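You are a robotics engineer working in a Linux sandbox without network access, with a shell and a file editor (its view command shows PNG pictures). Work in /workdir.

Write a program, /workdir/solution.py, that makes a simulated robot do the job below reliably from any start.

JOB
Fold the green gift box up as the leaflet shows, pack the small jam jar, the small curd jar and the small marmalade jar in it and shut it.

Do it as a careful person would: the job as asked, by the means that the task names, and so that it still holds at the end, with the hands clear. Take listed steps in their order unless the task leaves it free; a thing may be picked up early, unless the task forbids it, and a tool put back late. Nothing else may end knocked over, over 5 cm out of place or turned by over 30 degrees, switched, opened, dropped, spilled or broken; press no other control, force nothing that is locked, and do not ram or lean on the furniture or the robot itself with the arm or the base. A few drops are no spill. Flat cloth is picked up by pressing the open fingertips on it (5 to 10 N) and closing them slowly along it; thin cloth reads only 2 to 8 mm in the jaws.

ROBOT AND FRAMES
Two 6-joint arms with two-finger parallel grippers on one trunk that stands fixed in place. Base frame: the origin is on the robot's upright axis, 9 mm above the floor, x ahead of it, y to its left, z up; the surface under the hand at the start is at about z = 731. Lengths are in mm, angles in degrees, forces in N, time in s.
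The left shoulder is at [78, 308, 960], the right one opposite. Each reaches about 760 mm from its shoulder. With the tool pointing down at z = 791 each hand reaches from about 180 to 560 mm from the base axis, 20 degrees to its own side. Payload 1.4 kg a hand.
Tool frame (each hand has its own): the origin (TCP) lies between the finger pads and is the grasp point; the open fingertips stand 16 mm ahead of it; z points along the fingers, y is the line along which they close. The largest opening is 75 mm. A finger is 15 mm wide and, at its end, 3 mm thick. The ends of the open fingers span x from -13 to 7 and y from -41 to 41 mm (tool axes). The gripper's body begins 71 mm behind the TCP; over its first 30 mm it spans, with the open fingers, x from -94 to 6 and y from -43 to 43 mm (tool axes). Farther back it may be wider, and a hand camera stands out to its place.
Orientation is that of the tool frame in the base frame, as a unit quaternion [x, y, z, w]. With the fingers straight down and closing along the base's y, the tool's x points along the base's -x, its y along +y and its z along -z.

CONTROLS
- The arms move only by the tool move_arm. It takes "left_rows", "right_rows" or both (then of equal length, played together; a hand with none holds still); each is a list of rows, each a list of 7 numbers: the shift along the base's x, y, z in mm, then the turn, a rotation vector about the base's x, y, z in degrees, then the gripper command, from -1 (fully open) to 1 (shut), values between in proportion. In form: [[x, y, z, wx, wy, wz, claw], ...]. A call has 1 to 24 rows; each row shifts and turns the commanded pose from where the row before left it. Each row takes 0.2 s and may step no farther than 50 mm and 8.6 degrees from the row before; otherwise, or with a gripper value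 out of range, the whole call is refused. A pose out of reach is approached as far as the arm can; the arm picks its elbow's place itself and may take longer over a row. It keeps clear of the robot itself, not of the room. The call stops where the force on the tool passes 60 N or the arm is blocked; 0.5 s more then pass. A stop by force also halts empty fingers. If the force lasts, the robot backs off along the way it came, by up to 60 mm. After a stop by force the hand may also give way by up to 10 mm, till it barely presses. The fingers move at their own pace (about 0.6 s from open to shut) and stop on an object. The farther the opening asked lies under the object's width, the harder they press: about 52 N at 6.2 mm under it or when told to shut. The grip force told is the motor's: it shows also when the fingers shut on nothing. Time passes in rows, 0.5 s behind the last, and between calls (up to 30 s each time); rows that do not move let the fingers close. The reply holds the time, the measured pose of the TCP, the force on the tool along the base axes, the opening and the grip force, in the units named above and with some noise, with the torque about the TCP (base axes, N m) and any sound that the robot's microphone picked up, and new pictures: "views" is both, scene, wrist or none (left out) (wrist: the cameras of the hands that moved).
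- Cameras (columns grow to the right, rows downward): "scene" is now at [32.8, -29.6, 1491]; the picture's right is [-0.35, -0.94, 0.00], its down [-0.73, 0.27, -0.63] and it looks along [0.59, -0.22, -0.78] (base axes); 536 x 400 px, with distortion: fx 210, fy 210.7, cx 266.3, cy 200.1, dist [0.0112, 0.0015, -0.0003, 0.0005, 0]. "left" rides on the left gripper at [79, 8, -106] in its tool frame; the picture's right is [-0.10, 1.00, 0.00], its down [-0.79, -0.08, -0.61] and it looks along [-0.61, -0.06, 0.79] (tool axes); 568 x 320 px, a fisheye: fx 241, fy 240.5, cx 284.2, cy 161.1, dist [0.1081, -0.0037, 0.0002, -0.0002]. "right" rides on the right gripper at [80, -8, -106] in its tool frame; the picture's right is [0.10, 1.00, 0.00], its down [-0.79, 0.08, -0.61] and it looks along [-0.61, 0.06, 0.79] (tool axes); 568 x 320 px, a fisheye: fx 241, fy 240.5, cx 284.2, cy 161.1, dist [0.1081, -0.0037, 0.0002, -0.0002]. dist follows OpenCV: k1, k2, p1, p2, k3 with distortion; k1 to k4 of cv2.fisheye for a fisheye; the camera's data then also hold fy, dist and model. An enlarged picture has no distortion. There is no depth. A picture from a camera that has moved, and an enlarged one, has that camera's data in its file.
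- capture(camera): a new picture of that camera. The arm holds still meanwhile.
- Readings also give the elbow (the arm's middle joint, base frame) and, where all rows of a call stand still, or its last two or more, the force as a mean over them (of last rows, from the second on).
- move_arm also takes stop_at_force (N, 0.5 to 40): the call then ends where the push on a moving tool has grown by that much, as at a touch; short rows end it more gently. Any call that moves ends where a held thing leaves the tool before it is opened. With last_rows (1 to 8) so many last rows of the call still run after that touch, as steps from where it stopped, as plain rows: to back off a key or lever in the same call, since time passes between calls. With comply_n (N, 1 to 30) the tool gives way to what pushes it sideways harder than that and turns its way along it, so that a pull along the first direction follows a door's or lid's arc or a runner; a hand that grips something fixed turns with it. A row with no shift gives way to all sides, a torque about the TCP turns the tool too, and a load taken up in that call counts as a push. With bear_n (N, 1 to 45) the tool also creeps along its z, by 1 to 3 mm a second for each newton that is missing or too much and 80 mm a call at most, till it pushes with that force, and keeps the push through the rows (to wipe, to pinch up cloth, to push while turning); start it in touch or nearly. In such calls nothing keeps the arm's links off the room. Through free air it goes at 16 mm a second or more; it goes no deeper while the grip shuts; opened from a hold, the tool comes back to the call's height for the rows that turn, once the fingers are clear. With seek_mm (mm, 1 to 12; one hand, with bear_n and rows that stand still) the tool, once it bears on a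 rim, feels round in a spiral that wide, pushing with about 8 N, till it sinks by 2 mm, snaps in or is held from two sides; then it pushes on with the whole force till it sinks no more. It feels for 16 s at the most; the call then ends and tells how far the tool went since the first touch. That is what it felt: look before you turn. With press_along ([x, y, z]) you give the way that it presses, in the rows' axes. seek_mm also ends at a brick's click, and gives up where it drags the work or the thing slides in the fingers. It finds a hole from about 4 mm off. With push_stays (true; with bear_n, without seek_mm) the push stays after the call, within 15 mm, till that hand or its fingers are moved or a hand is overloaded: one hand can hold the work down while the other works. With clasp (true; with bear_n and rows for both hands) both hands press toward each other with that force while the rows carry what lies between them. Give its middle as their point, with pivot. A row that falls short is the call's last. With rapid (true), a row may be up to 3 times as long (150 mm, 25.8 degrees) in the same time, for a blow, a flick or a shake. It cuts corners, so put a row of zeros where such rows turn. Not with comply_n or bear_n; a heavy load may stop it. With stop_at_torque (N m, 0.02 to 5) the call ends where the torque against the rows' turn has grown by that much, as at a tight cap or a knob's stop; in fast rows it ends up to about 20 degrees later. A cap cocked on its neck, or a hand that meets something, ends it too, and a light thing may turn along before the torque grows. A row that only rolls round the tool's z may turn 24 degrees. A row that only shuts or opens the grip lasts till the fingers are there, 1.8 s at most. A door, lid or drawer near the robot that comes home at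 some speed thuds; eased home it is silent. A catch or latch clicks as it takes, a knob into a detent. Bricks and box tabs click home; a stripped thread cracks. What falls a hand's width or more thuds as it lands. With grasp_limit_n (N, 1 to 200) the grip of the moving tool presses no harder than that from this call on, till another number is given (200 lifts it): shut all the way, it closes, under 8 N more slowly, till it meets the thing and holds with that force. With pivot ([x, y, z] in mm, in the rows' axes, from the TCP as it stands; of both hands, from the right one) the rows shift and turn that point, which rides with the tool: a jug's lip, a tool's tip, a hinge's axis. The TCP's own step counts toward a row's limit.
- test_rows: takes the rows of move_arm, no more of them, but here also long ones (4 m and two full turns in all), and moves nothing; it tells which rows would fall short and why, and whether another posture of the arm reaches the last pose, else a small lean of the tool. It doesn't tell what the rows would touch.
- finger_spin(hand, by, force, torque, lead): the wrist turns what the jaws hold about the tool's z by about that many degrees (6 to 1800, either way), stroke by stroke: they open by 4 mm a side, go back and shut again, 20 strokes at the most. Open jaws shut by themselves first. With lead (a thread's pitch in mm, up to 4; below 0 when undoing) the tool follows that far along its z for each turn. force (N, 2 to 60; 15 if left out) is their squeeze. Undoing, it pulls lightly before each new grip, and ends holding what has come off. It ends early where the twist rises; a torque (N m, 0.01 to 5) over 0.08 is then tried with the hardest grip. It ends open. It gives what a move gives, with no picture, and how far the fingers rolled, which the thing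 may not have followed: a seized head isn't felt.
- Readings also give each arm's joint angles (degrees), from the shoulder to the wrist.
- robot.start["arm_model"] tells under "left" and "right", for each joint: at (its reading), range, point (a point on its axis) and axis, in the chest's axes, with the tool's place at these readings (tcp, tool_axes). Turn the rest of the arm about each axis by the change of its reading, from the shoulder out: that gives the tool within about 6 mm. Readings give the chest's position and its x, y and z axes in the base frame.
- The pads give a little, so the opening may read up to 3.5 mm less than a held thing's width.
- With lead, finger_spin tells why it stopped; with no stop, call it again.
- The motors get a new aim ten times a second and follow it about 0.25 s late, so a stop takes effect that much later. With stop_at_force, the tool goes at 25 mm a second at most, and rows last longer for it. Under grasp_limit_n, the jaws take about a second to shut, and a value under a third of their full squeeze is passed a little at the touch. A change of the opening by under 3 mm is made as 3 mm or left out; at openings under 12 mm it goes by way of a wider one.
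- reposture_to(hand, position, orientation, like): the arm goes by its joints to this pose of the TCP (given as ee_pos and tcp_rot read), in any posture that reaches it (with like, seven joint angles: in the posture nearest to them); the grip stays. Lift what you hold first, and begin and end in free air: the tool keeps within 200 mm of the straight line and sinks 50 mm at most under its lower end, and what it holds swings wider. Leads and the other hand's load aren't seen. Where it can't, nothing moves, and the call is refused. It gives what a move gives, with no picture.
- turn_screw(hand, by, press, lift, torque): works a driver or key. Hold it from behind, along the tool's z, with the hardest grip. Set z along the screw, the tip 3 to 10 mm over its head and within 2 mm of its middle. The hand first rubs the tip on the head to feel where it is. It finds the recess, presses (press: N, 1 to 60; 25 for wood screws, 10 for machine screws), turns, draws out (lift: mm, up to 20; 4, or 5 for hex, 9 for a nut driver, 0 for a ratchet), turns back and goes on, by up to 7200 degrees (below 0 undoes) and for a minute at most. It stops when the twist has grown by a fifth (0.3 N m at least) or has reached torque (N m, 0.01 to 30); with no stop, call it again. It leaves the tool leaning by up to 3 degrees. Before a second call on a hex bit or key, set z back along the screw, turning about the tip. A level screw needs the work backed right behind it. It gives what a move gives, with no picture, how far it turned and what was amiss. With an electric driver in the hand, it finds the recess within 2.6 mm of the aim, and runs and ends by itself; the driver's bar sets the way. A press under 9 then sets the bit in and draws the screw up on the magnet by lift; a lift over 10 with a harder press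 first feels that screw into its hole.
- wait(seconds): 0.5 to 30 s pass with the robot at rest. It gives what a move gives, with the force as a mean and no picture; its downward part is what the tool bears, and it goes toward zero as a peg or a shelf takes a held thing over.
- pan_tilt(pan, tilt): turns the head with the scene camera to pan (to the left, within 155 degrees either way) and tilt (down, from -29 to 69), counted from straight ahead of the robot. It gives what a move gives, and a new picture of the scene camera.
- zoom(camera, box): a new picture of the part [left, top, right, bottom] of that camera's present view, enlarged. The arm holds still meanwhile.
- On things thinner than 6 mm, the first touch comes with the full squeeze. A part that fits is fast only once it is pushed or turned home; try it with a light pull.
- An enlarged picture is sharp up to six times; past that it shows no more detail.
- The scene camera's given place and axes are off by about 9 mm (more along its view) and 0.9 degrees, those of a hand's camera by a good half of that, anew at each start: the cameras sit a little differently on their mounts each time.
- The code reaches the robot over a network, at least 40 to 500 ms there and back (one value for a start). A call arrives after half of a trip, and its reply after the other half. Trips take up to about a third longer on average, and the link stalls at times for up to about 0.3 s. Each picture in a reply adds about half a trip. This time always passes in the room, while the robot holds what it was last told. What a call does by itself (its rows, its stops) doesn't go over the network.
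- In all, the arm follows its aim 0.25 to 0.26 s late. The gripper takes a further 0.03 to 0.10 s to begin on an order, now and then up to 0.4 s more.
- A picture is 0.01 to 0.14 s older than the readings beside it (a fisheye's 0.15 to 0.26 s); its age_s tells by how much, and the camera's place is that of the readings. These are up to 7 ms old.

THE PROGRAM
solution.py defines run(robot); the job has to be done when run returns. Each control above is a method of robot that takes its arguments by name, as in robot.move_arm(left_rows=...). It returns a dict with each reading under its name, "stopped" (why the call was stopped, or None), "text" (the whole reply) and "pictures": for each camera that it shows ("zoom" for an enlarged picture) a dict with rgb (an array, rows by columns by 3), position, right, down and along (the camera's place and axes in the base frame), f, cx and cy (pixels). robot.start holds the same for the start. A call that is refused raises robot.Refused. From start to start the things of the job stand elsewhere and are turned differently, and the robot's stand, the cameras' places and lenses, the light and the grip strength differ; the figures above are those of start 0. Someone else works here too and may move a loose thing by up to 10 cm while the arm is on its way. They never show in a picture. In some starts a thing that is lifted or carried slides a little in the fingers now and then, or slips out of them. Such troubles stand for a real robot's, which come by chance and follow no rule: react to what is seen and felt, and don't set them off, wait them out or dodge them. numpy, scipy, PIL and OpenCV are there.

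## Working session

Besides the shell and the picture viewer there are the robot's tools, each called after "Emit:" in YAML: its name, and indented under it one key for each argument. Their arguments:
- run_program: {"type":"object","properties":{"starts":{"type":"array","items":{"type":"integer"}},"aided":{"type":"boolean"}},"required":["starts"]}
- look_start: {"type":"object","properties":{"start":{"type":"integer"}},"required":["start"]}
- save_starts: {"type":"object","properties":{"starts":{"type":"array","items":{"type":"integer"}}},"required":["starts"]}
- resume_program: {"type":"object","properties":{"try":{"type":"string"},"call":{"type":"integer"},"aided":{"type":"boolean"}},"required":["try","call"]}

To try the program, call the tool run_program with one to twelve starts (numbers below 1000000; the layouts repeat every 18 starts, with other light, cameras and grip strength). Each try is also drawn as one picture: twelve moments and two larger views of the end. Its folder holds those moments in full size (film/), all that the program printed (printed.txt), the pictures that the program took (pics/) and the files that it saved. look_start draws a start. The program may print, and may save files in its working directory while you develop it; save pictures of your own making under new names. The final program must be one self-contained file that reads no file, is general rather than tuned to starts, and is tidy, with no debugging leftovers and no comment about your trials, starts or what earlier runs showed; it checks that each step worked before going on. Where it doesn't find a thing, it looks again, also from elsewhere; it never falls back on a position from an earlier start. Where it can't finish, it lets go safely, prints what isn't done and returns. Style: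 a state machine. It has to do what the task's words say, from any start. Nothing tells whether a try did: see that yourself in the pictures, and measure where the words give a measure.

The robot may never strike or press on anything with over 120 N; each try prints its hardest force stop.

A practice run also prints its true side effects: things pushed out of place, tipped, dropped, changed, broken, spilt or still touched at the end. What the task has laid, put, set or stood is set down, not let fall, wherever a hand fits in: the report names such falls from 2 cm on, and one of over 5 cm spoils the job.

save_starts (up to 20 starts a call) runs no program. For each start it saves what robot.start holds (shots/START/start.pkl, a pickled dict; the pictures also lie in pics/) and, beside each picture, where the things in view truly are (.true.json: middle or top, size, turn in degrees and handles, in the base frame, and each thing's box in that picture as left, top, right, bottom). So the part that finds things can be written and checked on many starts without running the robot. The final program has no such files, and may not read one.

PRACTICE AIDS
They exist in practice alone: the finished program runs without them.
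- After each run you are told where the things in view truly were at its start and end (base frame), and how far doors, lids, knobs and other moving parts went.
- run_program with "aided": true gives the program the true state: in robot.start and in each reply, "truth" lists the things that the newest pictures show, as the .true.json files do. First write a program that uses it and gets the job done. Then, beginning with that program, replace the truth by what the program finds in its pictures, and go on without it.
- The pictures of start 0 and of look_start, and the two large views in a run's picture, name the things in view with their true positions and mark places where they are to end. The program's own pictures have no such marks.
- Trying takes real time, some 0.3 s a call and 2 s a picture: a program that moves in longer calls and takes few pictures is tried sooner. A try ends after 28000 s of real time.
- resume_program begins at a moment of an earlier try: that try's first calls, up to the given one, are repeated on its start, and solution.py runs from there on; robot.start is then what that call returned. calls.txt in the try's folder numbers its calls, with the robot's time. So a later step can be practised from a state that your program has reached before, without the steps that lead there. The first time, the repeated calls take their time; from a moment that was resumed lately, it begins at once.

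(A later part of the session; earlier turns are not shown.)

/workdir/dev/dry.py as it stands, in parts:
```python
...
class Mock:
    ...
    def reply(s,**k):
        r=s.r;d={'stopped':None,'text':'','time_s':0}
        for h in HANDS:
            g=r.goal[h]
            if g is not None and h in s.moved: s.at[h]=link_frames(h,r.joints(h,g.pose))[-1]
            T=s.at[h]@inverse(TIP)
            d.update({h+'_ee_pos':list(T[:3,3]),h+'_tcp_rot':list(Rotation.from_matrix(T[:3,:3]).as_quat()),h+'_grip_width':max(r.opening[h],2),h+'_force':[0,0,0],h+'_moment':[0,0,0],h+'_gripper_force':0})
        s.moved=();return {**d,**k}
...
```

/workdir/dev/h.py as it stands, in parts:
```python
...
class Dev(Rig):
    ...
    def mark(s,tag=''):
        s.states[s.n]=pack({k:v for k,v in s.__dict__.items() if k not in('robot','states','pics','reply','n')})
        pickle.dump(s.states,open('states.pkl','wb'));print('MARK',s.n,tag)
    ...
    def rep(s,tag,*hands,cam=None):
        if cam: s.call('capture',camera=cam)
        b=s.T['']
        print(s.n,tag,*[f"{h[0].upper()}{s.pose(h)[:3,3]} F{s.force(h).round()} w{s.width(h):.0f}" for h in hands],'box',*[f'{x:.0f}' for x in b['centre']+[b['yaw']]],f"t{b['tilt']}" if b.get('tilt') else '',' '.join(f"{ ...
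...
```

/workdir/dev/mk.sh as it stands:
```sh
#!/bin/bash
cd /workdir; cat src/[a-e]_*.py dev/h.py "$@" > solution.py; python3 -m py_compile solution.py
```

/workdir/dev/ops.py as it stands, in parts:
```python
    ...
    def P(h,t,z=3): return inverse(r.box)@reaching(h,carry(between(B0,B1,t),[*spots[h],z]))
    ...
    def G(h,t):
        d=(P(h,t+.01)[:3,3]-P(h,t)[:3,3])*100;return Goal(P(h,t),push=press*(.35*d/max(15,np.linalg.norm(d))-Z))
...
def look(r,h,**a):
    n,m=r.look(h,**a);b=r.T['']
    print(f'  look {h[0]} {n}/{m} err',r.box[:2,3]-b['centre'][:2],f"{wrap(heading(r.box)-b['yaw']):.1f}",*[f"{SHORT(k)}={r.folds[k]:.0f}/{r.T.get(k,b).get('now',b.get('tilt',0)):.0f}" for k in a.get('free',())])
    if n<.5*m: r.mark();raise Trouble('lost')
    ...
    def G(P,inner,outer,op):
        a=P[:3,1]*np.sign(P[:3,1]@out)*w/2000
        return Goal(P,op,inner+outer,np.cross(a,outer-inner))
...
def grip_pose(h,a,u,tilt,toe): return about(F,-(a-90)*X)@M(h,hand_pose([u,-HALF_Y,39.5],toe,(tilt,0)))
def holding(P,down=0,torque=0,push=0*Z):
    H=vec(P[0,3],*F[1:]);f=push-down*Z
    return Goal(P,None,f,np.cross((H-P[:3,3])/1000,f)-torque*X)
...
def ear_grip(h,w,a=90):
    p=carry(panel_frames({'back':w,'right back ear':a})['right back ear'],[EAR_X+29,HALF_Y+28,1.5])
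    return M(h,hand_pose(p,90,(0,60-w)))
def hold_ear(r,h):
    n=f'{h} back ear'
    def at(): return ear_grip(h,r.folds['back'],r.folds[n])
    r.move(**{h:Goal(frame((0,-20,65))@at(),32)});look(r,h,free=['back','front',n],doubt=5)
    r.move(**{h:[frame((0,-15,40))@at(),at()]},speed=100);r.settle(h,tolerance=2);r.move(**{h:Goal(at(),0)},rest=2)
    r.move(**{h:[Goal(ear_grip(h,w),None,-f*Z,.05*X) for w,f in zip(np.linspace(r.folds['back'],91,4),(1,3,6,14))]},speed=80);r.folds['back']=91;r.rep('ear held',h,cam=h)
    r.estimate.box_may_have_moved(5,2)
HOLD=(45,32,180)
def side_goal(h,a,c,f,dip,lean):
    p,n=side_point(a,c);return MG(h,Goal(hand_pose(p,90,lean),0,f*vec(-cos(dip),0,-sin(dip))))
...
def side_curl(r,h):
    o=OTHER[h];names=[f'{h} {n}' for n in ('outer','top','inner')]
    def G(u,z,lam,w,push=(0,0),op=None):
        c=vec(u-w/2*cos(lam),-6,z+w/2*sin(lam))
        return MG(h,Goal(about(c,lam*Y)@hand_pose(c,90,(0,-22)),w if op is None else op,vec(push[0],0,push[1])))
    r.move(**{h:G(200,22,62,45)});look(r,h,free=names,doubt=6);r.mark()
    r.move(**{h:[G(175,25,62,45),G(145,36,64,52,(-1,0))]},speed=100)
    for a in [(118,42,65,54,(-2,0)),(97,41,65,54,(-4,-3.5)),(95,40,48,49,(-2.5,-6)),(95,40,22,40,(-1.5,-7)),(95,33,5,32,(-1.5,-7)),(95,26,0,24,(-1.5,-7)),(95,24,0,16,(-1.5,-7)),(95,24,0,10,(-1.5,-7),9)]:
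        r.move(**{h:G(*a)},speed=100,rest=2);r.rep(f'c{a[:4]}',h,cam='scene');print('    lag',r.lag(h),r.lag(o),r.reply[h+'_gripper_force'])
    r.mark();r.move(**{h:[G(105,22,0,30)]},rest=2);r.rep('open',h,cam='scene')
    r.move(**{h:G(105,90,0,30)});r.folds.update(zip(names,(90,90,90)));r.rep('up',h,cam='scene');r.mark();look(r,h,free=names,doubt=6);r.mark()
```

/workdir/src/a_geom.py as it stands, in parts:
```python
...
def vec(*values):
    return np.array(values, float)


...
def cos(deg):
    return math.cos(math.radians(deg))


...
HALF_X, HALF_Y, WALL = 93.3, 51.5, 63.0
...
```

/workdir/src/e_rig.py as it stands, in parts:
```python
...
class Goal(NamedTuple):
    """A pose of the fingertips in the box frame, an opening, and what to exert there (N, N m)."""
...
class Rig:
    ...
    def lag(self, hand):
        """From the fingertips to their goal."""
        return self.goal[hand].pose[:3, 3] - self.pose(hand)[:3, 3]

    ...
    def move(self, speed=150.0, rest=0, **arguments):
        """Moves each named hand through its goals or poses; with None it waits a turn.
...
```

```bash
cd /workdir && cat > dev/e48.py <<'E'
def run(robot):
    r=Dev(robot,('072_start10',283));h='left';r.folds.update({'left top':2,'left inner':1})
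    r.move(left=side_goal(h,(28,4,3),40,0,0,(52,-20)),right=holding(grip_pose('right',83,*HOLD),14,0));r.folds['front']=86;r.rep('eased','right',cam='scene');side_curl(r,h)
E
dev/mk.sh dev/ops.py dev/e48.py
```

```text
(no output)
```

Emit:
resume_program:
  try: "072_start10"
  call: 283
  aided: true

```text
start 10: the program ran to its end; ended at 483 s after 26 calls; force stops 0; side effects: preserves box front is still touched; picture: runs/074_start10/film.png
truly, at the start (base frame, mm): green gift box middle [378.0, 13.0, 750.0], turned -66.0 degrees; small jam jar middle [547.0, 221.0, 768.0], turned -179.0 degrees; green gift box inside top [381.0, 14.0, 751.0], turned -66.0 degrees; small curd jar middle [448.0, 307.0, 768.0], turned 30.0 degrees; small marmalade jar middle [609.0, -188.0, 768.0], turned 60.0 degrees; green gift box right front ear middle [350.0, -124.0, 750.0], turned to -0.0 degrees (shut 90.0, open 0.0); green gift box front wall middle [302.0, -22.0, 750.0], turned to 0.0 degrees (shut 90.0, open 0.0); green gift box right outer wall middle [429.0, -101.0, 750.0], turned to -0.0 degrees (shut 90.0, open 0.0); green gift box right wall top middle [444.0, -133.0, 750.0], turned to -0.0 degrees (shut 90.0, open 0.0); green gift box right inner wall middle [458.0, -164.0, 750.0], turned to -0.0 degrees (shut 90.0, open 0.0); green gift box right back ear middle [498.0, -56.0, 750.0], turned to 0.0 degrees (shut 90.0, open 0.0); green gift box left front ear middle [257.0, 81.0, 750.0], turned to -0.0 degrees (shut 90.0, open 0.0); green gift box back wall middle [454.0, 47.0, 750.0], turned to -0.0 degrees (shut 90.0, open 0.0); green gift box left outer wall middle [326.0, 126.0, 750.0], turned to -0.0 degrees (shut 90.0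, open 0.0); green gift box left wall top middle [312.0, 158.0, 750.0], turned to -0.0 degrees (shut 90.0, open 0.0); green gift box left back ear middle [406.0, 149.0, 750.0], turned to 0.0 degrees (shut 90.0, open 0.0)
truly, at the end (base frame, mm): green gift box middle [405.0, 1.0, 750.0], turned -91.0 degrees; small jam jar middle [500.0, 449.0, 768.0], turned -150.0 degrees; green gift box inside top [409.0, 1.0, 751.0], turned -91.0 degrees; small curd jar middle [418.0, 444.0, 768.0], turned 31.0 degrees; green gift box left inner wall middle [407.0, 105.0, 820.0], turned to 61.7 degrees (shut 90.0, open 0.0); green gift box right front ear middle [370.0, -89.0, 782.0], turned to 87.1 degrees (shut 90.0, open 0.0); green gift box front wall middle [349.0, 2.0, 781.0], turned to 82.9 degrees (shut 90.0, open 0.0); green gift box left wall top middle [408.0, 133.0, 803.0], turned to 40.3 degrees (shut 90.0, open 0.0); green gift box left front ear middle [374.0, 92.0, 782.0], turned to 89.4 degrees (shut 90.0, open 0.0); green gift box left outer wall middle [407.0, 114.0, 775.0], turned to 52.4 degrees (shut 90.0, open 0.0); green gift box left back ear middle [442.0, 94.0, 783.0], turned to 81.1 degrees (shut 90.0, open 0.0); green gift box right back ear middle [437.0, -91.0, 783.0], turned to 87.3 degrees (shut 90.0, open 0.0); green gift box right outer wall middle [402.0, -124.0, 750.0], turned to 0.2 degrees (shut 90.0, open 0.0); green gift box left lid wing middle [505.0, 104.0, 847.0], turned to 0.1 degrees (shut 90.0, open 0.0); green gift box back wall middle [462.0, 0.0, 781.0], turned to 79.7 degrees (shut 90.0, open 0.0); green gift box right wall top middle [401.0, -159.0, 750.0], turned to 0.0 degrees (shut 90.0, open 0.0)
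truly, parts that move: green gift box right front ear turns from 90 (shut) to 0 (open) degrees: -0 at the start, -0 to 87.1 on the way, 87.1 at the end; green gift box front wall turns from 90 (shut) to 0 (open) degrees: 0 at the start, 0 to 92.3 on the way, 82.9 at the end; green gift box right outer wall turns from 90 (shut) to 0 (open) degrees: -0 at the start, -0 to 0.2 on the way, 0.2 at the end; green gift box right wall top turns from 90 (shut) to 0 (open) degrees: -0 at the start, -0 to -0 on the way, 0 at the end; green gift box right inner wall turns from 90 (shut) to 0 (open) degrees: -0 at the start, -0 to -0 on the way, -0 at the end; green gift box right back ear turns from 90 (shut) to 0 (open) degrees: 0 at the start, 0 to 87.3 on the way, 87.3 at the end; green gift box left front ear turns from 90 (shut) to 0 (open) degrees: -0 at the start, -0 to 106.4 on the way, 89.4 at the end; green gift box back wall turns from 90 (shut) to 0 (open) degrees: -0 at the start, -0 to 79.9 on the way, 79.7 at the end
285 eased R[ 48.2 -57.5  35.6] F[  0.  -1. -12.] w2 box 405 2 750 -91  li=1 rfe=87 front=83 lt=2 lo=50 rbe=87 lfe=90 lbe=81 back=80
  look l 171/199 err [3.5 0.6] -0.2 lo=51/50 lt=2/2 li=1/1
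MARK 287 
290 c(118, 42, 65, 54) L[-104.    -7.    73.5] F[ 2.  0. -1.] w55 box 405 2 750 -91  lt=4 li=2 rfe=87 lo=90 front=83 lfe=90 lbe=90 rbe=87 back=78
    lag [-2.6  1.  -7. ] [-3.   1.8  3.9] 0.0
292 c(97, 41, 65, 54) L[-84.7  -8.8  65.2] F[ 4.  0. -3.] w55 box 405 2 750 -91  lt=26 li=12 lo=92 lfe=106 rfe=87 front=83 lbe=99 rbe=87 back=78
    lag [-0.9  2.8  0.3] [-3.   1.9  3.9] 0.3
294 c(95, 40, 48, 49) L[-79.8  -8.6  55.4] F[ 2. -1. -5.] w49 box 405 2 750 -91  lt=65 lo=92 lfe=104 li=12 rfe=87 front=83 lbe=98 rbe=87 back=78
    lag [1.2 2.6 2.8] [-3.   1.9  3.9] 0.9
296 c(95, 40, 22, 40) L[-77.8  -8.5  49.6] F[ 2.  0. -8.] w40 box 405 2 750 -91  lt=77 li=36 lo=90 lfe=90 rfe=87 front=83 lbe=96 rbe=87 back=79
    lag [ 1.4  2.5 -2.1] [-3.   1.9  3.9] 0.6
298 c(95, 33, 5, 32) L[-80.  -10.5  29.7] F[ 1. -0. -5.] w31 box 405 2 750 -91  li=78 lfe=90 lo=88 lt=72 rfe=87 lbe=89 front=83 rbe=87 back=79
    lag [1.  4.5 4.7] [-3.   1.9  3.9] 0.6
300 c(95, 26, 0, 24) L[-82.  -11.8  23.8] F[ 1.  0. -7.] w24 box 405 2 750 -91  lfe=90 li=92 lo=89 lt=70 rfe=87 lbe=89 front=83 rbe=87 back=79
    lag [-1.   5.8  2.2] [-3.1  1.9  3.9] 0.1
302 c(95, 24, 0, 16) L[-86.4 -10.9  22. ] F[ 1.  0. -7.] w15 box 405 2 750 -91  lfe=90 li=104 lo=90 lt=69 rfe=87 lbe=90 front=83 rbe=87 back=79
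    lag [-0.6  4.9  2. ] [-3.2  1.9  3.9] 2.7
304 c(95, 24, 0, 10) L[-89.  -10.6  21.9] F[ 1.  0. -7.] w9 box 405 1 750 -91  lfe=90 li=112 lo=90 lt=63 rfe=87 lbe=90 front=83 rbe=87 back=80
    lag [-1.   4.6  2.1] [-3.5  2.   4.1] 15.7
MARK 304 
306 open L[-88.9  -9.5  20.7] F[-1.  0. -0.] w30 box 405 1 750 -91  lfe=89 lo=89 li=105 lt=61 rfe=87 lbe=89 front=83 rbe=87 back=80
308 up L[-88.8  -3.6  96.1] F[ 0.  0. -1.] w30 box 405 1 750 -91  li=62 rfe=87 front=83 lt=40 lfe=89 lo=52 lbe=81 rbe=87 back=80
MARK 308 
  look l 170/239 err [3.1 1.3] -0.2 lo=93/52 lt=90/40 li=90/62
MARK 309
```

```bash
cd /workdir && python3 - <<'E'
s=open('dev/ops.py').read()
s=s.replace("def hold_ear(r,h):","def ear_held(h,w,f):\n    P=ear_grip(h,w);return Goal(P,None,f,X*(np.cross(vec(0,HALF_Y,0)-P[:3,3],f)[0]/1000+.03))\ndef hold_ear(r,h):")
s=s.replace("[Goal(ear_grip(h,w),None,-f*Z,.05*X) for w,f in zip(np.linspace(r.folds['back'],91,4),(1,3,6,14))]},speed=80);r.folds['back']=91","[ear_held(h,w,-f*Z) for w,f in zip(np.linspace(r.folds['back'],85,4),(1,4,10,20))]},speed=80);r.folds['back']=86")
a=s.index("    r.move(**{h:G(200,22,62,45)})");b=s.index("    r.mark();r.move(**{h:[G(105")
s=s[:a]+'''    r.move(**{h:G(200,22,62,45)});look(r,h,free=names+['back','front'],doubt=4);r.mark();H=r.goal[o];s=1 if h=='right' else -1
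    r.move(**{h:[G(175,25,62,45),G(145,40,64,56,(-1,0))]},speed=100)
    for a in [(118,46,65,60,(-1.7,-.5)),(96,43,62,57,(-3,-3)),(95,40,48,47,(-2,-5.5)),(95,46,30,34,(-1.2,-8)),(95,42,14,30,(-1,-8)),(95,33,5,28,(-1,-7)),(95,26,0,22,(-1,-7)),(95,24,0,16,(-1,-7)),(95,24,0,10,(-1,-7),9.5)]:
        r.move(**{h:G(*a),o:H._replace(push=H.push-.6*s*a[4][0]*X)},speed=100,rest=2);r.rep(f'c{a[:4]}',h,cam='scene');print('    lag',r.lag(h),r.lag(o),r.reply[h+'_gripper_force'])
'''+s[b:]
s=s.replace("c=vec(u-w/2*cos(lam),-6,","c=vec(u-w/2*cos(lam),4,")
open('dev/ops.py','w').write(s)
E
dev/mk.sh dev/ops.py dev/e47.py;  python3 dev/dry.py | grep -E "jm|gap|aims|Err|calls|hands|table|:back|:lw|:lid"
```

```text
calls to 318
```

Emit:
resume_program:
  try: "072_start10"
  call: 283
  aided: true

```text
start 10: the program ran to its end; ended at 503 s after 36 calls; force stops 0; side effects: preserves box right back ear is still touched; picture: runs/075_start10/film.png
truly, at the start (base frame, mm): green gift box middle [378.0, 13.0, 750.0], turned -66.0 degrees; small jam jar middle [547.0, 221.0, 768.0], turned -179.0 degrees; green gift box inside top [381.0, 14.0, 751.0], turned -66.0 degrees; small curd jar middle [448.0, 307.0, 768.0], turned 30.0 degrees; small marmalade jar middle [609.0, -188.0, 768.0], turned 60.0 degrees; green gift box right front ear middle [350.0, -124.0, 750.0], turned to -0.0 degrees (shut 90.0, open 0.0); green gift box front wall middle [302.0, -22.0, 750.0], turned to 0.0 degrees (shut 90.0, open 0.0); green gift box right outer wall middle [429.0, -101.0, 750.0], turned to -0.0 degrees (shut 90.0, open 0.0); green gift box right wall top middle [444.0, -133.0, 750.0], turned to -0.0 degrees (shut 90.0, open 0.0); green gift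 box right inner wall middle [458.0, -164.0, 750.0], turned to -0.0 degrees (shut 90.0, open 0.0); green gift box right back ear middle [498.0, -56.0, 750.0], turned to 0.0 degrees (shut 90.0, open 0.0); green gift box left front ear middle [257.0, 81.0, 750.0], turned to -0.0 degrees (shut 90.0, open 0.0); green gift box back wall middle [454.0, 47.0, 750.0], turned to -0.0 degrees (shut 90.0, open 0.0); green gift box left outer wall middle [326.0, 126.0, 750.0], turned to -0.0 degrees (shut 90.0, open 0.0); green gift box left wall top middle [312.0, 158.0, 750.0], turned to -0.0 degrees (shut 90.0, open 0.0); green gift box left back ear middle [406.0, 149.0, 750.0], turned to 0.0 degrees (shut 90.0, open 0.0)
truly, at the end (base frame, mm): green gift box middle [410.0, 4.0, 750.0], turned -94.0 degrees; small jam jar middle [500.0, 449.0, 768.0], turned -150.0 degrees; green gift box inside top [414.0, 4.0, 751.0], turned -94.0 degrees; small curd jar middle [418.0, 444.0, 768.0], turned 31.0 degrees; small marmalade jar middle [460.0, -416.0, 768.0], turned -8.0 degrees; green gift box right back ear middle [434.0, -88.0, 781.0], turned to 88.8 degrees (shut 90.0, open 0.0); green gift box left inner wall middle [417.0, 106.0, 818.0], turned to 46.7 degrees (shut 90.0, open 0.0); green gift box right front ear middle [373.0, -85.0, 781.0], turned to 87.1 degrees (shut 90.0, open 0.0); green gift box right outer wall middle [401.0, -121.0, 750.0], turned to 0.6 degrees (shut 90.0, open 0.0); green gift box left wall top middle [419.0, 135.0, 803.0], turned to 57.6 degrees (shut 90.0, open 0.0); green gift box left front ear middle [385.0, 96.0, 781.0], turned to 88.6 degrees (shut 90.0, open 0.0); green gift box right wall top middle [399.0, -156.0, 750.0], turned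 to 0.0 degrees (shut 90.0, open 0.0); green gift box left back ear middle [447.0, 94.0, 781.0], turned to 84.0 degrees (shut 90.0, open 0.0); green gift box left outer wall middle [418.0, 117.0, 775.0], turned to 51.4 degrees (shut 90.0, open 0.0); green gift box right lid wing middle [487.0, -107.0, 852.0], turned to 0.1 degrees (shut 90.0, open 0.0); green gift box left lid wing middle [502.0, 103.0, 852.0], turned to 0.1 degrees (shut 90.0, open 0.0)
truly, parts that move: green gift box right front ear turns from 90 (shut) to 0 (open) degrees: -0 at the start, -0 to 87.1 on the way, 87.1 at the end; green gift box front wall turns from 90 (shut) to 0 (open) degrees: 0 at the start, 0 to 92.3 on the way, 86.6 at the end; green gift box right outer wall turns from 90 (shut) to 0 (open) degrees: -0 at the start, -0 to 0.9 on the way, 0.6 at the end; green gift box right wall top turns from 90 (shut) to 0 (open) degrees: -0 at the start, -0 to -0 on the way, 0 at the end; green gift box right inner wall turns from 90 (shut) to 0 (open) degrees: -0 at the start, -0 to -0 on the way, -0 at the end; green gift box right back ear turns from 90 (shut) to 0 (open) degrees: 0 at the start, 0 to 91.7 on the way, 88.8 at the end; green gift box left front ear turns from 90 (shut) to 0 (open) degrees: -0 at the start, -0 to 90.4 on the way, 88.6 at the end; green gift box back wall turns from 90 (shut) to 0 (open) degrees: -0 at the start, -0 to 87.1 on the way, 87.1 at the end
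  look r 335/374 err [3.1 0.9] 0.3 back=79/80 front=86/87 rbe=88/87
293 ear held R[91.6 19.9 29. ] F[  0.  -3. -18.] w2 box 409 4 750 -93  rbe=88 li=1 rfe=87 lt=2 lo=48 back=86 lfe=90 front=87 lbe=83
  look l 153/194 err [ 2.4 -0.4] 0.1 lo=48/48 lt=2/2 li=1/1 back=86/86 front=86/87
MARK 295 
298 c(118, 46, 65, 60) L[-104.5    1.1   76.7] F[ 2.  0. -1.] w59 box 408 4 751 -93 t1 rbe=90 lt=4 li=2 rfe=87 lo=90 lfe=90 lbe=90
    lag [-0.9  2.9 -3.5] [-0.7  5.7  2.9] 0.1
300 c(96, 43, 62, 57) L[-84.1  -0.8  65.5] F[ 4.  0. -3.] w56 box 406 2 751 -92 t1 lt=34 rbe=92 lo=90 li=12 rfe=87 lfe=90 lbe=90
    lag [1.5 4.8 2.7] [-0.2  5.8  3.2] 0.0
302 c(95, 40, 48, 47) L[-79.8  -0.6  55.2] F[ 2.  0. -5.] w47 box 406 2 750 -91  lt=68 rbe=91 lo=90 li=11 lfe=90 lbe=90 rfe=87
    lag [0.5 4.6 2.2] [-0.6  5.7  3.3] 1.3
304 c(95, 46, 30, 34) L[-84.5  -0.5  50. ] F[ 1. -0. -6.] w34 box 405 2 750 -91  lt=99 rbe=92 lo=90 li=13 lfe=90 lbe=90 rfe=87
    lag [4.2 4.5 4.5] [-0.8  5.7  3.1] 1.2
306 c(95, 42, 14, 30) L[-80.2  -0.1  42.8] F[ 0. -0. -7.] w30 box 405 2 750 -91  lt=99 rbe=92 li=35 lo=90 lfe=90 lbe=90 rfe=87 back=87
    lag [-0.2  4.1  2.8] [-0.8  5.8  3.1] 1.1
308 c(95, 33, 5, 28) L[-79.6  -1.3  30.6] F[-0. -0. -6.] w27 box 405 2 750 -91  li=53 lo=90 lt=99 rbe=92 lfe=90 lbe=90 rfe=87 back=87 front=87
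    lag [-1.5  5.3  3.6] [-0.8  5.8  3.1] 0.3
310 c(95, 26, 0, 22) L[-81.3  -1.4  29.6] F[  0.   1. -10.] w22 box 405 2 750 -91  li=61 lo=90 rbe=92 lt=98 lfe=90 lbe=90 rfe=87 back=87 front=87
    lag [-2.7  5.4 -3.6] [-0.8  6.   3.2] 11.6
312 c(95, 24, 0, 16) L[-82.9  -1.2  29.2] F[  0.   2. -12.] w19 box 405 2 750 -91  li=76 lo=90 rbe=92 lt=88 lfe=90 lbe=90 rfe=87 back=87 front=87
    lag [-4.1  5.2 -5.2] [-1.   5.9  3.4] 32.6
314 c(95, 24, 0, 10) L[-84.2  -0.9  29.5] F[ -0.   2. -12.] w16 box 405 2 750 -91  li=91 lo=90 rbe=92 lt=78 lfe=90 lbe=90 rfe=87 back=87 front=87
    lag [-5.8  4.9 -5.5] [-1.   5.9  3.4] 50.3
MARK 314 
316 open L[-87.1   8.3  30. ] F[-1.  1. -4.] w30 box 410 4 750 -94  li=76 lo=88 rbe=89 lt=82 lfe=89 lbe=89 rfe=87 back=87 front=87
318 up L[-90.2   5.2  95. ] F[-0.  0. -1.] w30 box 410 4 750 -94  rbe=89 li=47 rfe=87 lt=58 lfe=89 lbe=84 lo=52
MARK 318 
  look l 197/274 err [ 3.4 -0.6] -0.4 lo=93/52 lt=90/58 li=90/47
MARK 319
```

```bash
cd /workdir && ls && ls src dev && wc -l src/*.py dev/ops.py dev/h.py && cat src/a_geom.py
```

```text
__pycache__
dev
pics
runs
shots
solution.py
src
start0
view
dev:
base.py
body.pkl
cal.pkl
cal1.py
cal2.py
chk.py
d_see_old.py
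dry.py
e1.py
e10.py
e11.py
e12.py
e13.py
e14.py
e15.py
e16.py
e17.py
e18.py
e19.py
e2.py
e20.py
e21.py
e22.py
e23.py
e24.py
e25.py
e26.py
e27.py
e28.py
e29.py
e3.py
e30.py
e31.py
e32.py
e33.py
e34.py
e35.py
e36.py
e37.py
e38.py
e39.py
e4.py
e40.py
e41.py
e42.py
e43.py
e44.py
e45.py
e46.py
e47.py
e48.py
e5.py
e6.py
e7.py
e8.py
e9.py
fing.py
fing2.py
geo0.py
gr.py
h.py
kid.py
ll.py
lv.py
mk.sh
montage.py
off.py
ops.py
ops_old.py
ortho.npy
ortho.py
outl.py
probe_an.py
probe_an2.py
probe_an3.py
pv.py
sag.py
sag2.py
sil.py
top.py
top2.py
top3.py

src:
a_geom.py
b_cam.py
c_arm.py
d_see.py
e_rig.py
  144 src/a_geom.py
   94 src/b_cam.py
  121 src/c_arm.py
  145 src/d_see.py
  242 src/e_rig.py
  207 dev/ops.py
   70 dev/h.py
 1023 total
import math
from typing import NamedTuple

import cv2
import numpy as np
from scipy.spatial.transform import Rotation

X, Y, Z = np.eye(3)
HANDS = ("left", "right")


class Trouble(Exception):
    """A step didn't go as planned."""


# ---------------------------------------------------------------- frames

def vec(*values):
    return np.array(values, float)


def unit(v):
    return np.asarray(v, float) / np.linalg.norm(v)


def sin(deg):
    return math.sin(math.radians(deg))


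def cos(deg):
    return math.cos(math.radians(deg))


def wrap(deg):
    return (deg + 180.0) % 360.0 - 180.0


def turn(rotation_vector):
    """Rotation matrix of a rotation vector in degrees."""
    return cv2.Rodrigues(np.radians(np.asarray(rotation_vector, float)))[0]


def turn_of(matrix):
    """Rotation vector, in degrees, of a rotation matrix."""
    return np.degrees(Rotation.from_matrix(matrix).as_rotvec())


def frame(place=(0, 0, 0), axes=None):
    T = np.eye(4)
    T[:3, 3] = place
    if axes is not None:
        T[:3, :3] = axes
    return T


def about(point, rotation_vector):
    """The motion that turns space about an axis through the point."""
    R = turn(rotation_vector)
    return frame(point - R @ point, R)


def inverse(T):
    return frame(-T[:3, :3].T @ T[:3, 3], T[:3, :3].T)


def carry(T, points):
    return np.asarray(points, float) @ T[:3, :3].T + T[:3, 3]


def heading(T):
    return math.degrees(math.atan2(T[1, 0], T[0, 0]))


# ---------------------------------------------------------------- the box
# Box frame: origin on the table under the middle of the bottom, x along the
# front wall to its right end, y toward the lid, z up. Outlines are those of
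# the flat blank.

BOARD = 3.0
HALF_X, HALF_Y, WALL = 93.3, 51.5, 63.0
EAR_X, TOP_X, INNER_X, END_X = 90.1, 156.3, 163.1, 224.5
LID_Y, FLAP_Y, END_Y, WING_X = 114.4, 214.3, 270.3, 82.0


def both_halves(half):
    return half + [(-x, y) for x, y in reversed(half)]


def blank_panels():
    """name: (parent, point on the hinge, hinge axis, outline)

    The front wall and the bottom both turn about their common crease, which stays on the table.
    """
    ear = [(EAR_X, 55), (133.5, 55), (137.3, 59), (137.3, 96), (112.7, 110.3), (EAR_X, 111.8)]
    wing = [(WING_X, 117.5), (91, 118.5), (102.3, 123), (109, 127.5), (119, 137), (127.6, 147),
            (136, 159), (136, 187.6), (WING_X, 206.6)]
    inner = [(INNER_X, 48), (END_X, 45.2), (END_X, -45.2), (INNER_X, -48)]
    panels = {
        "bottom": ("table", (0, -HALF_Y), X, both_halves([(HALF_X, -HALF_Y), (HALF_X, HALF_Y)])),
        "front": ("table", (0, -HALF_Y), -X, both_halves(
            [(4.2, -104), (9.4, -108.3), (11.3, -LID_Y), (90.3, -LID_Y), (90.3, -HALF_Y)])),
        "back": ("bottom", (0, HALF_Y), X, both_halves([(90.3, HALF_Y), (90.3, LID_Y)])),
        "lid": ("back", (0, LID_Y), X, both_halves([(82.5, LID_Y), (82.5, FLAP_Y)])),
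        "flap": ("lid", (0, FLAP_Y), X, both_halves(
            [(77.2, FLAP_Y), (77.2, 249), (75.6, 257), (70.7, 264), (64, 268.5), (55, END_Y)])),
    }
    for side, s in (("left", -1), ("right", 1)):
        def add(name, parent, hinge, outline):
            panels[f"{side} {name}"] = (parent, (s * hinge, 0), -s * Y,
                                        [(s * x, y) for x, y in outline])
        add("front ear", "front", EAR_X, [(x, -y) for x, y in ear])
        add("back ear", "back", EAR_X, ear)
        add("wing", "lid", WING_X, wing)
        add("outer", "bottom", HALF_X, [(HALF_X, 52.2), (TOP_X, 52.2), (TOP_X, -52.2), (HALF_X, -52.2)])
        add("top", f"{side} outer", TOP_X, [(TOP_X, 48.2), (INNER_X, 48), (INNER_X, -48), (TOP_X, -48.2)])
        add("inner", f"{side} top", INNER_X, inner)
    return panels


PANELS = blank_panels()


def panel_frames(folds):
    """For each panel, the motion from the flat blank to its folded place."""
    frames = {}
    for name, (parent, point, axis, _) in PANELS.items():
        fold = about(vec(*point, BOARD / 2), axis * folds.get(name, 0.0))
        frames[name] = fold if parent == "table" else frames[parent] @ fold
    return frames


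def along_outline(corners, spacing):
    """Points along a closed outline, and the outline's direction at each."""
    corners = np.asarray(corners, float)
    points, directions = [], []
    for a, b in zip(corners, np.roll(corners, -1, 0)):
        count = max(1, round(np.linalg.norm(b - a) / spacing))
        points += [a + (b - a) * (i + 0.5) / count for i in range(count)]
        directions += [unit(b - a)] * count
    return np.array(points), np.array(directions)


def at_height(points, z):
    return np.column_stack([points, np.full(len(points), z)])
```

```bash
cd /workdir && cat src/b_cam.py src/c_arm.py
```

```text
# ---------------------------------------------------------------- pictures

class Picture:
    """A picture with its lens; pose is the camera's frame as the robot reads it."""

    def __init__(self, data):
        self.rgb = np.asarray(data["rgb"], np.float32)
        self.height, self.width = self.rgb.shape[:2]
        axes = np.column_stack([data["right"], data["down"], data["along"]])
        self.pose = frame(data["position"], Rotation.from_matrix(axes).as_matrix())
        self.focal = vec(data["f"], data.get("fy", data["f"]))
        self.centre = vec(data["cx"], data["cy"])
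        self.model = data.get("model")
        self.dist = np.asarray(data.get("dist", np.zeros(5)), float)

    def project(self, points):
        """Pixels of points given in the camera's frame."""
        x, y, z = np.asarray(points, float).T
        k = self.dist
        if self.model == "fisheye":
            radius = np.hypot(x, y) + 1e-9
            angle = np.minimum(np.arctan2(radius, z), 1.75)
            a2 = angle * angle
            scale = angle * (1 + a2 * (k[0] + a2 * (k[1] + a2 * (k[2] + a2 * k[3])))) / radius
            x, y = x * scale, y * scale
        else:
            z = np.maximum(z, 1.0)
            x, y = np.clip(x / z, -4, 4), np.clip(y / z, -4, 4)
            r2 = x * x + y * y
            scale = 1 + r2 * (k[0] + r2 * (k[1] + r2 * k[4]))
            x, y = (x * scale + 2 * k[2] * x * y + k[3] * (r2 + 2 * x * x),
                    y * scale + 2 * k[3] * x * y + k[2] * (r2 + 2 * y * y))
        return np.stack([x, y], -1) * self.focal + self.centre

    def rays(self, pixels):
        """Unit directions, in the camera's frame, of the pixels."""
        pixels = np.asarray(pixels, float).reshape(-1, 1, 2)
        K = np.array([[self.focal[0], 0, self.centre[0]], [0, self.focal[1], self.centre[1]], [0, 0, 1]])
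        undo = cv2.fisheye.undistortPoints if self.model == "fisheye" else cv2.undistortPoints
        rays = at_height(undo(pixels, K, self.dist)[:, 0], 1.0)
        return rays / np.linalg.norm(rays, axis=1, keepdims=True)

    def holds(self, pixels, margin):
        inside = np.all((pixels > margin) & (pixels < vec(self.width, self.height) - 1 - margin), -1)
        if self.model == "fisheye":
            inside &= np.linalg.norm((pixels - self.centre) / self.focal, axis=-1) < 1.2
        return inside

    def colours(self, pixels):
        return sample(self.rgb, pixels)


def sample(image, pixels):
    """Values of the image at an array of pixels whose last axis is (column, row)."""
    pixels = np.asarray(pixels, np.float32)
    if pixels.ndim == 2:
        return sample(image, pixels[:, None])[:, 0]
    return cv2.remap(image, pixels[..., 0], pixels[..., 1], cv2.INTER_LINEAR, borderMode=cv2.BORDER_REPLICATE)


def greenness(rgb):
    """About 0.3 on the card and about 0 on anything grey."""
    r, g, b = np.moveaxis(rgb, -1, 0)
    return (g - 0.75 * r - 0.25 * b) / (g + r + 20.0)


def steepest_rise(profiles, offsets, allowed=True):
    """Where each row of profiles rises most, to a fraction of a step, and by how much."""
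    rise = np.zeros_like(profiles)
    rise[:, 2:-2] = profiles[:, 4:] + profiles[:, 3:-1] - profiles[:, 1:-3] - profiles[:, :-4]
    best = np.clip(np.argmax(rise * allowed, 1), 1, len(offsets) - 2)
    rows = np.arange(len(profiles))
    before, peak, after = rise[rows, best - 1], rise[rows, best], rise[rows, best + 1]
    shift = np.clip(0.5 * (after - before) / np.maximum(2 * peak - before - after, 1e-6), -1, 1)
    strength = (rise * allowed)[rows, best]
    return offsets[best] + shift * (offsets[1] - offsets[0]), strength


def solve(residuals, values, spread, tolerance, rounds=3):
    """Robust least squares; spread is how far each value is expected to lie from zero."""
    values = np.array(values, float)
    for _ in range(rounds):
        error = residuals(values)
        jacobian = np.column_stack([(residuals(values + 1e-2 * step) - error) / 1e-2
                                    for step in np.eye(len(values))])
        change = np.zeros(len(values))
        for _ in range(4):
            weight = 1 / (1 + ((error + jacobian @ change) / tolerance) ** 2) / tolerance ** 2
            information = jacobian.T @ (jacobian * weight[:, None]) + np.diag(1 / spread ** 2)
            change = -np.linalg.solve(information, jacobian.T @ (weight * error) + values / spread ** 2)
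        values += change
    return values, np.linalg.inv(information)


# ---------------------------------------------------------------- arms
# A hand's pose is the frame of its fingertips: the tool's axes, with the
# origin midway between the ends of the fingers.

TIP = frame((0.5, 0, 15.5))
FULL_OPENING = 75.0
SHOULDER = {"left": vec(60, 300, 960), "right": vec(60, -300, 960)}
SHOULDER_OUT, UPPER_ARM, FOREARM, FOREARM_BEND, WRIST_LINK = 20.0, 264.0, 252.2, 13.76, 74.0
WRIST_TO_TIP = vec(44.0, 0, 166.0) + TIP[:3, 3]
LOWEST = vec(-140, -88, 2, -88, -88, -118)
HIGHEST = vec(140, 118, 175, 88, 88, 118)
STIFFNESS = np.radians(vec(80, 80, 80, 10, 10, 10))  # N m for each degree that a joint gives
FRICTION = vec(0.15, 0.33, 0.3, 0.25, 0.25, 0.2)  # degrees that a joint trails its aim


def joints_for(hand, pose):
    """Swing, shoulder, elbow, pitch, yaw and roll for a pose; None if it is too far."""
    axes = pose[:3, :3]
    wrist = pose[:3, 3] - axes @ WRIST_TO_TIP - SHOULDER[hand]
    swing = math.degrees(math.atan2(wrist[1], wrist[0]))
    back = turn(-swing * Z)
    wrist, axes = back @ wrist, back @ axes
    pitch = math.degrees(math.atan2(axes[0, 2], axes[2, 2])) % 360
    yaw = math.degrees(math.asin(np.clip(-axes[1, 2], -1, 1)))
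    rest = (turn(pitch * Y) @ turn(yaw * X)).T @ axes
    roll = math.degrees(math.atan2(rest[1, 0], rest[0, 0]))
    out, up = wrist[0] - SHOULDER_OUT - WRIST_LINK * sin(pitch), wrist[2] - WRIST_LINK * cos(pitch)
    straight = (out * out + up * up - UPPER_ARM ** 2 - FOREARM ** 2) / (2 * UPPER_ARM * FOREARM)
    if abs(straight) >= 1:
        return None
    bend = math.degrees(math.acos(straight))
    shoulder = math.degrees(math.atan2(out, up)
                            - math.atan2(FOREARM * sin(bend), UPPER_ARM + FOREARM * cos(bend)))
    elbow = bend + FOREARM_BEND
    return vec(swing, shoulder, elbow, pitch - shoulder - elbow, yaw, roll)


def link_frames(hand, q):
    """Frames at the six joints and, last, at the fingertips."""
    steps = ((SHOULDER[hand], Z), (SHOULDER_OUT * X, Y), (UPPER_ARM * Z, Y),
             (FOREARM * vec(-sin(FOREARM_BEND), 0, cos(FOREARM_BEND)), Y),
             (WRIST_LINK * Z, X), (0 * Z, Z))
    frames = [np.eye(4)]
    for (shift, axis), angle in zip(steps, q):
        frames.append(frames[-1] @ frame(shift, turn(axis * angle)))
    return frames[1:] + [frames[-1] @ frame(WRIST_TO_TIP)]


def tip_levers(hand, q):
    """Torque on each joint for each N, and for each N m, at the fingertips (base axes)."""
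    *links, tip = link_frames(hand, q)
    axes = np.array([link[:3, axis] for link, axis in zip(links, (2, 1, 1, 1, 0, 2))])
    return np.array([np.cross(axes, [tip[:3, 3] - link[:3, 3] for link in links]) / 1000, axes])


def joint_margin(hand, pose):
    """Degrees between the pose and the nearest end of a joint."""
    q = joints_for(hand, pose)
    if q is None:
        return -90.0
    return float(min((q - LOWEST).min(), (HIGHEST - q).min(), q[2] - FOREARM_BEND - 20))


def hand_pose(tip, toe, lean=(0, 0)):
    """Fingers down at tip, their slanted edge toward the heading toe (degrees).

    lean: degrees by which the wrist is then tipped toward x and toward y.
    """
    upright = turn(toe * Z) @ np.diag([-1.0, 1.0, -1.0])
    return frame(tip, turn((-lean[1], lean[0], 0)) @ upright)


def finger_edges(opening):
    """Points on the fingers' outline as the hand's camera sees it, and the directions there."""
    corners = np.array([(6.3, 21, -59.5), (6.3, 7.4, -27.1), (6.3, 2.7, -0.3), (6.3, 0, -0.3),
                        (-6.2, 0, -0.3), (-34.3, 1.35, -31.5)]) + (0, opening / 2 + 0.5, 0)
    spans = ((8, 0.03, 0.9), (8, 0.1, 0.92), (2, 0.4, 0.6), (3, 0.3, 0.8), (10, 0.1, 1.0))
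    points, directions = [], []
    for side in (-1, 1):
        ends = corners * (1, side, 1)
        for a, b, (count, first, last) in zip(ends, ends[1:], spans):
            points += [a + (b - a) * t for t in np.linspace(first, last, count)]
            directions += [side * unit(b - a)] * count
    return np.array(points), np.array(directions)


def nudged(pose, change):
    """The pose shifted by change[:3] and turned about its own origin by change[3:]."""
    return frame(pose[:3, 3] + change[:3], turn(change[3:6]) @ pose[:3, :3])


def image_normals(picture, points, directions):
    pixels = picture.project(points)
    along = picture.project(points + 0.3 * directions) - pixels
    along /= np.linalg.norm(along, axis=1, keepdims=True) + 1e-9
    return pixels, np.column_stack([-along[:, 1], along[:, 0]])


def calibrate_mount(picture, nominal, opening):
    """Where the camera truly sits on the hand, from the open fingers in its picture.

    Returns that frame and the share of the fingers' outline that fits it.
    """
    points, directions = finger_edges(opening)
    change = np.zeros(6)
    for reach in (20, 14, 9, 5, 3):
        view = inverse(nudged(nominal, change))
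        pixels, normals = image_normals(picture, carry(view, points), directions @ view[:3, :3].T)
        offsets = np.arange(-reach, reach + 0.1, 0.5)
        light = picture.colours(pixels[:, None] + offsets[:, None] * normals[:, None]).max(-1)
        found, strength = steepest_rise(light, offsets, np.roll(light, 4, 1) < 95)
        seen = pixels + found[:, None] * normals

        def residuals(c):
            now = picture.project(carry(inverse(nudged(nominal, c)), points))
            return ((now - seen) * normals).sum(1)[strength > 25]

        change, _ = solve(residuals, change, vec(4, 4, 4, 0.3, 0.3, 0.3), reach / 6)
    return nudged(nominal, change), np.sum(abs(residuals(change)) < 0.6) / len(points)
```

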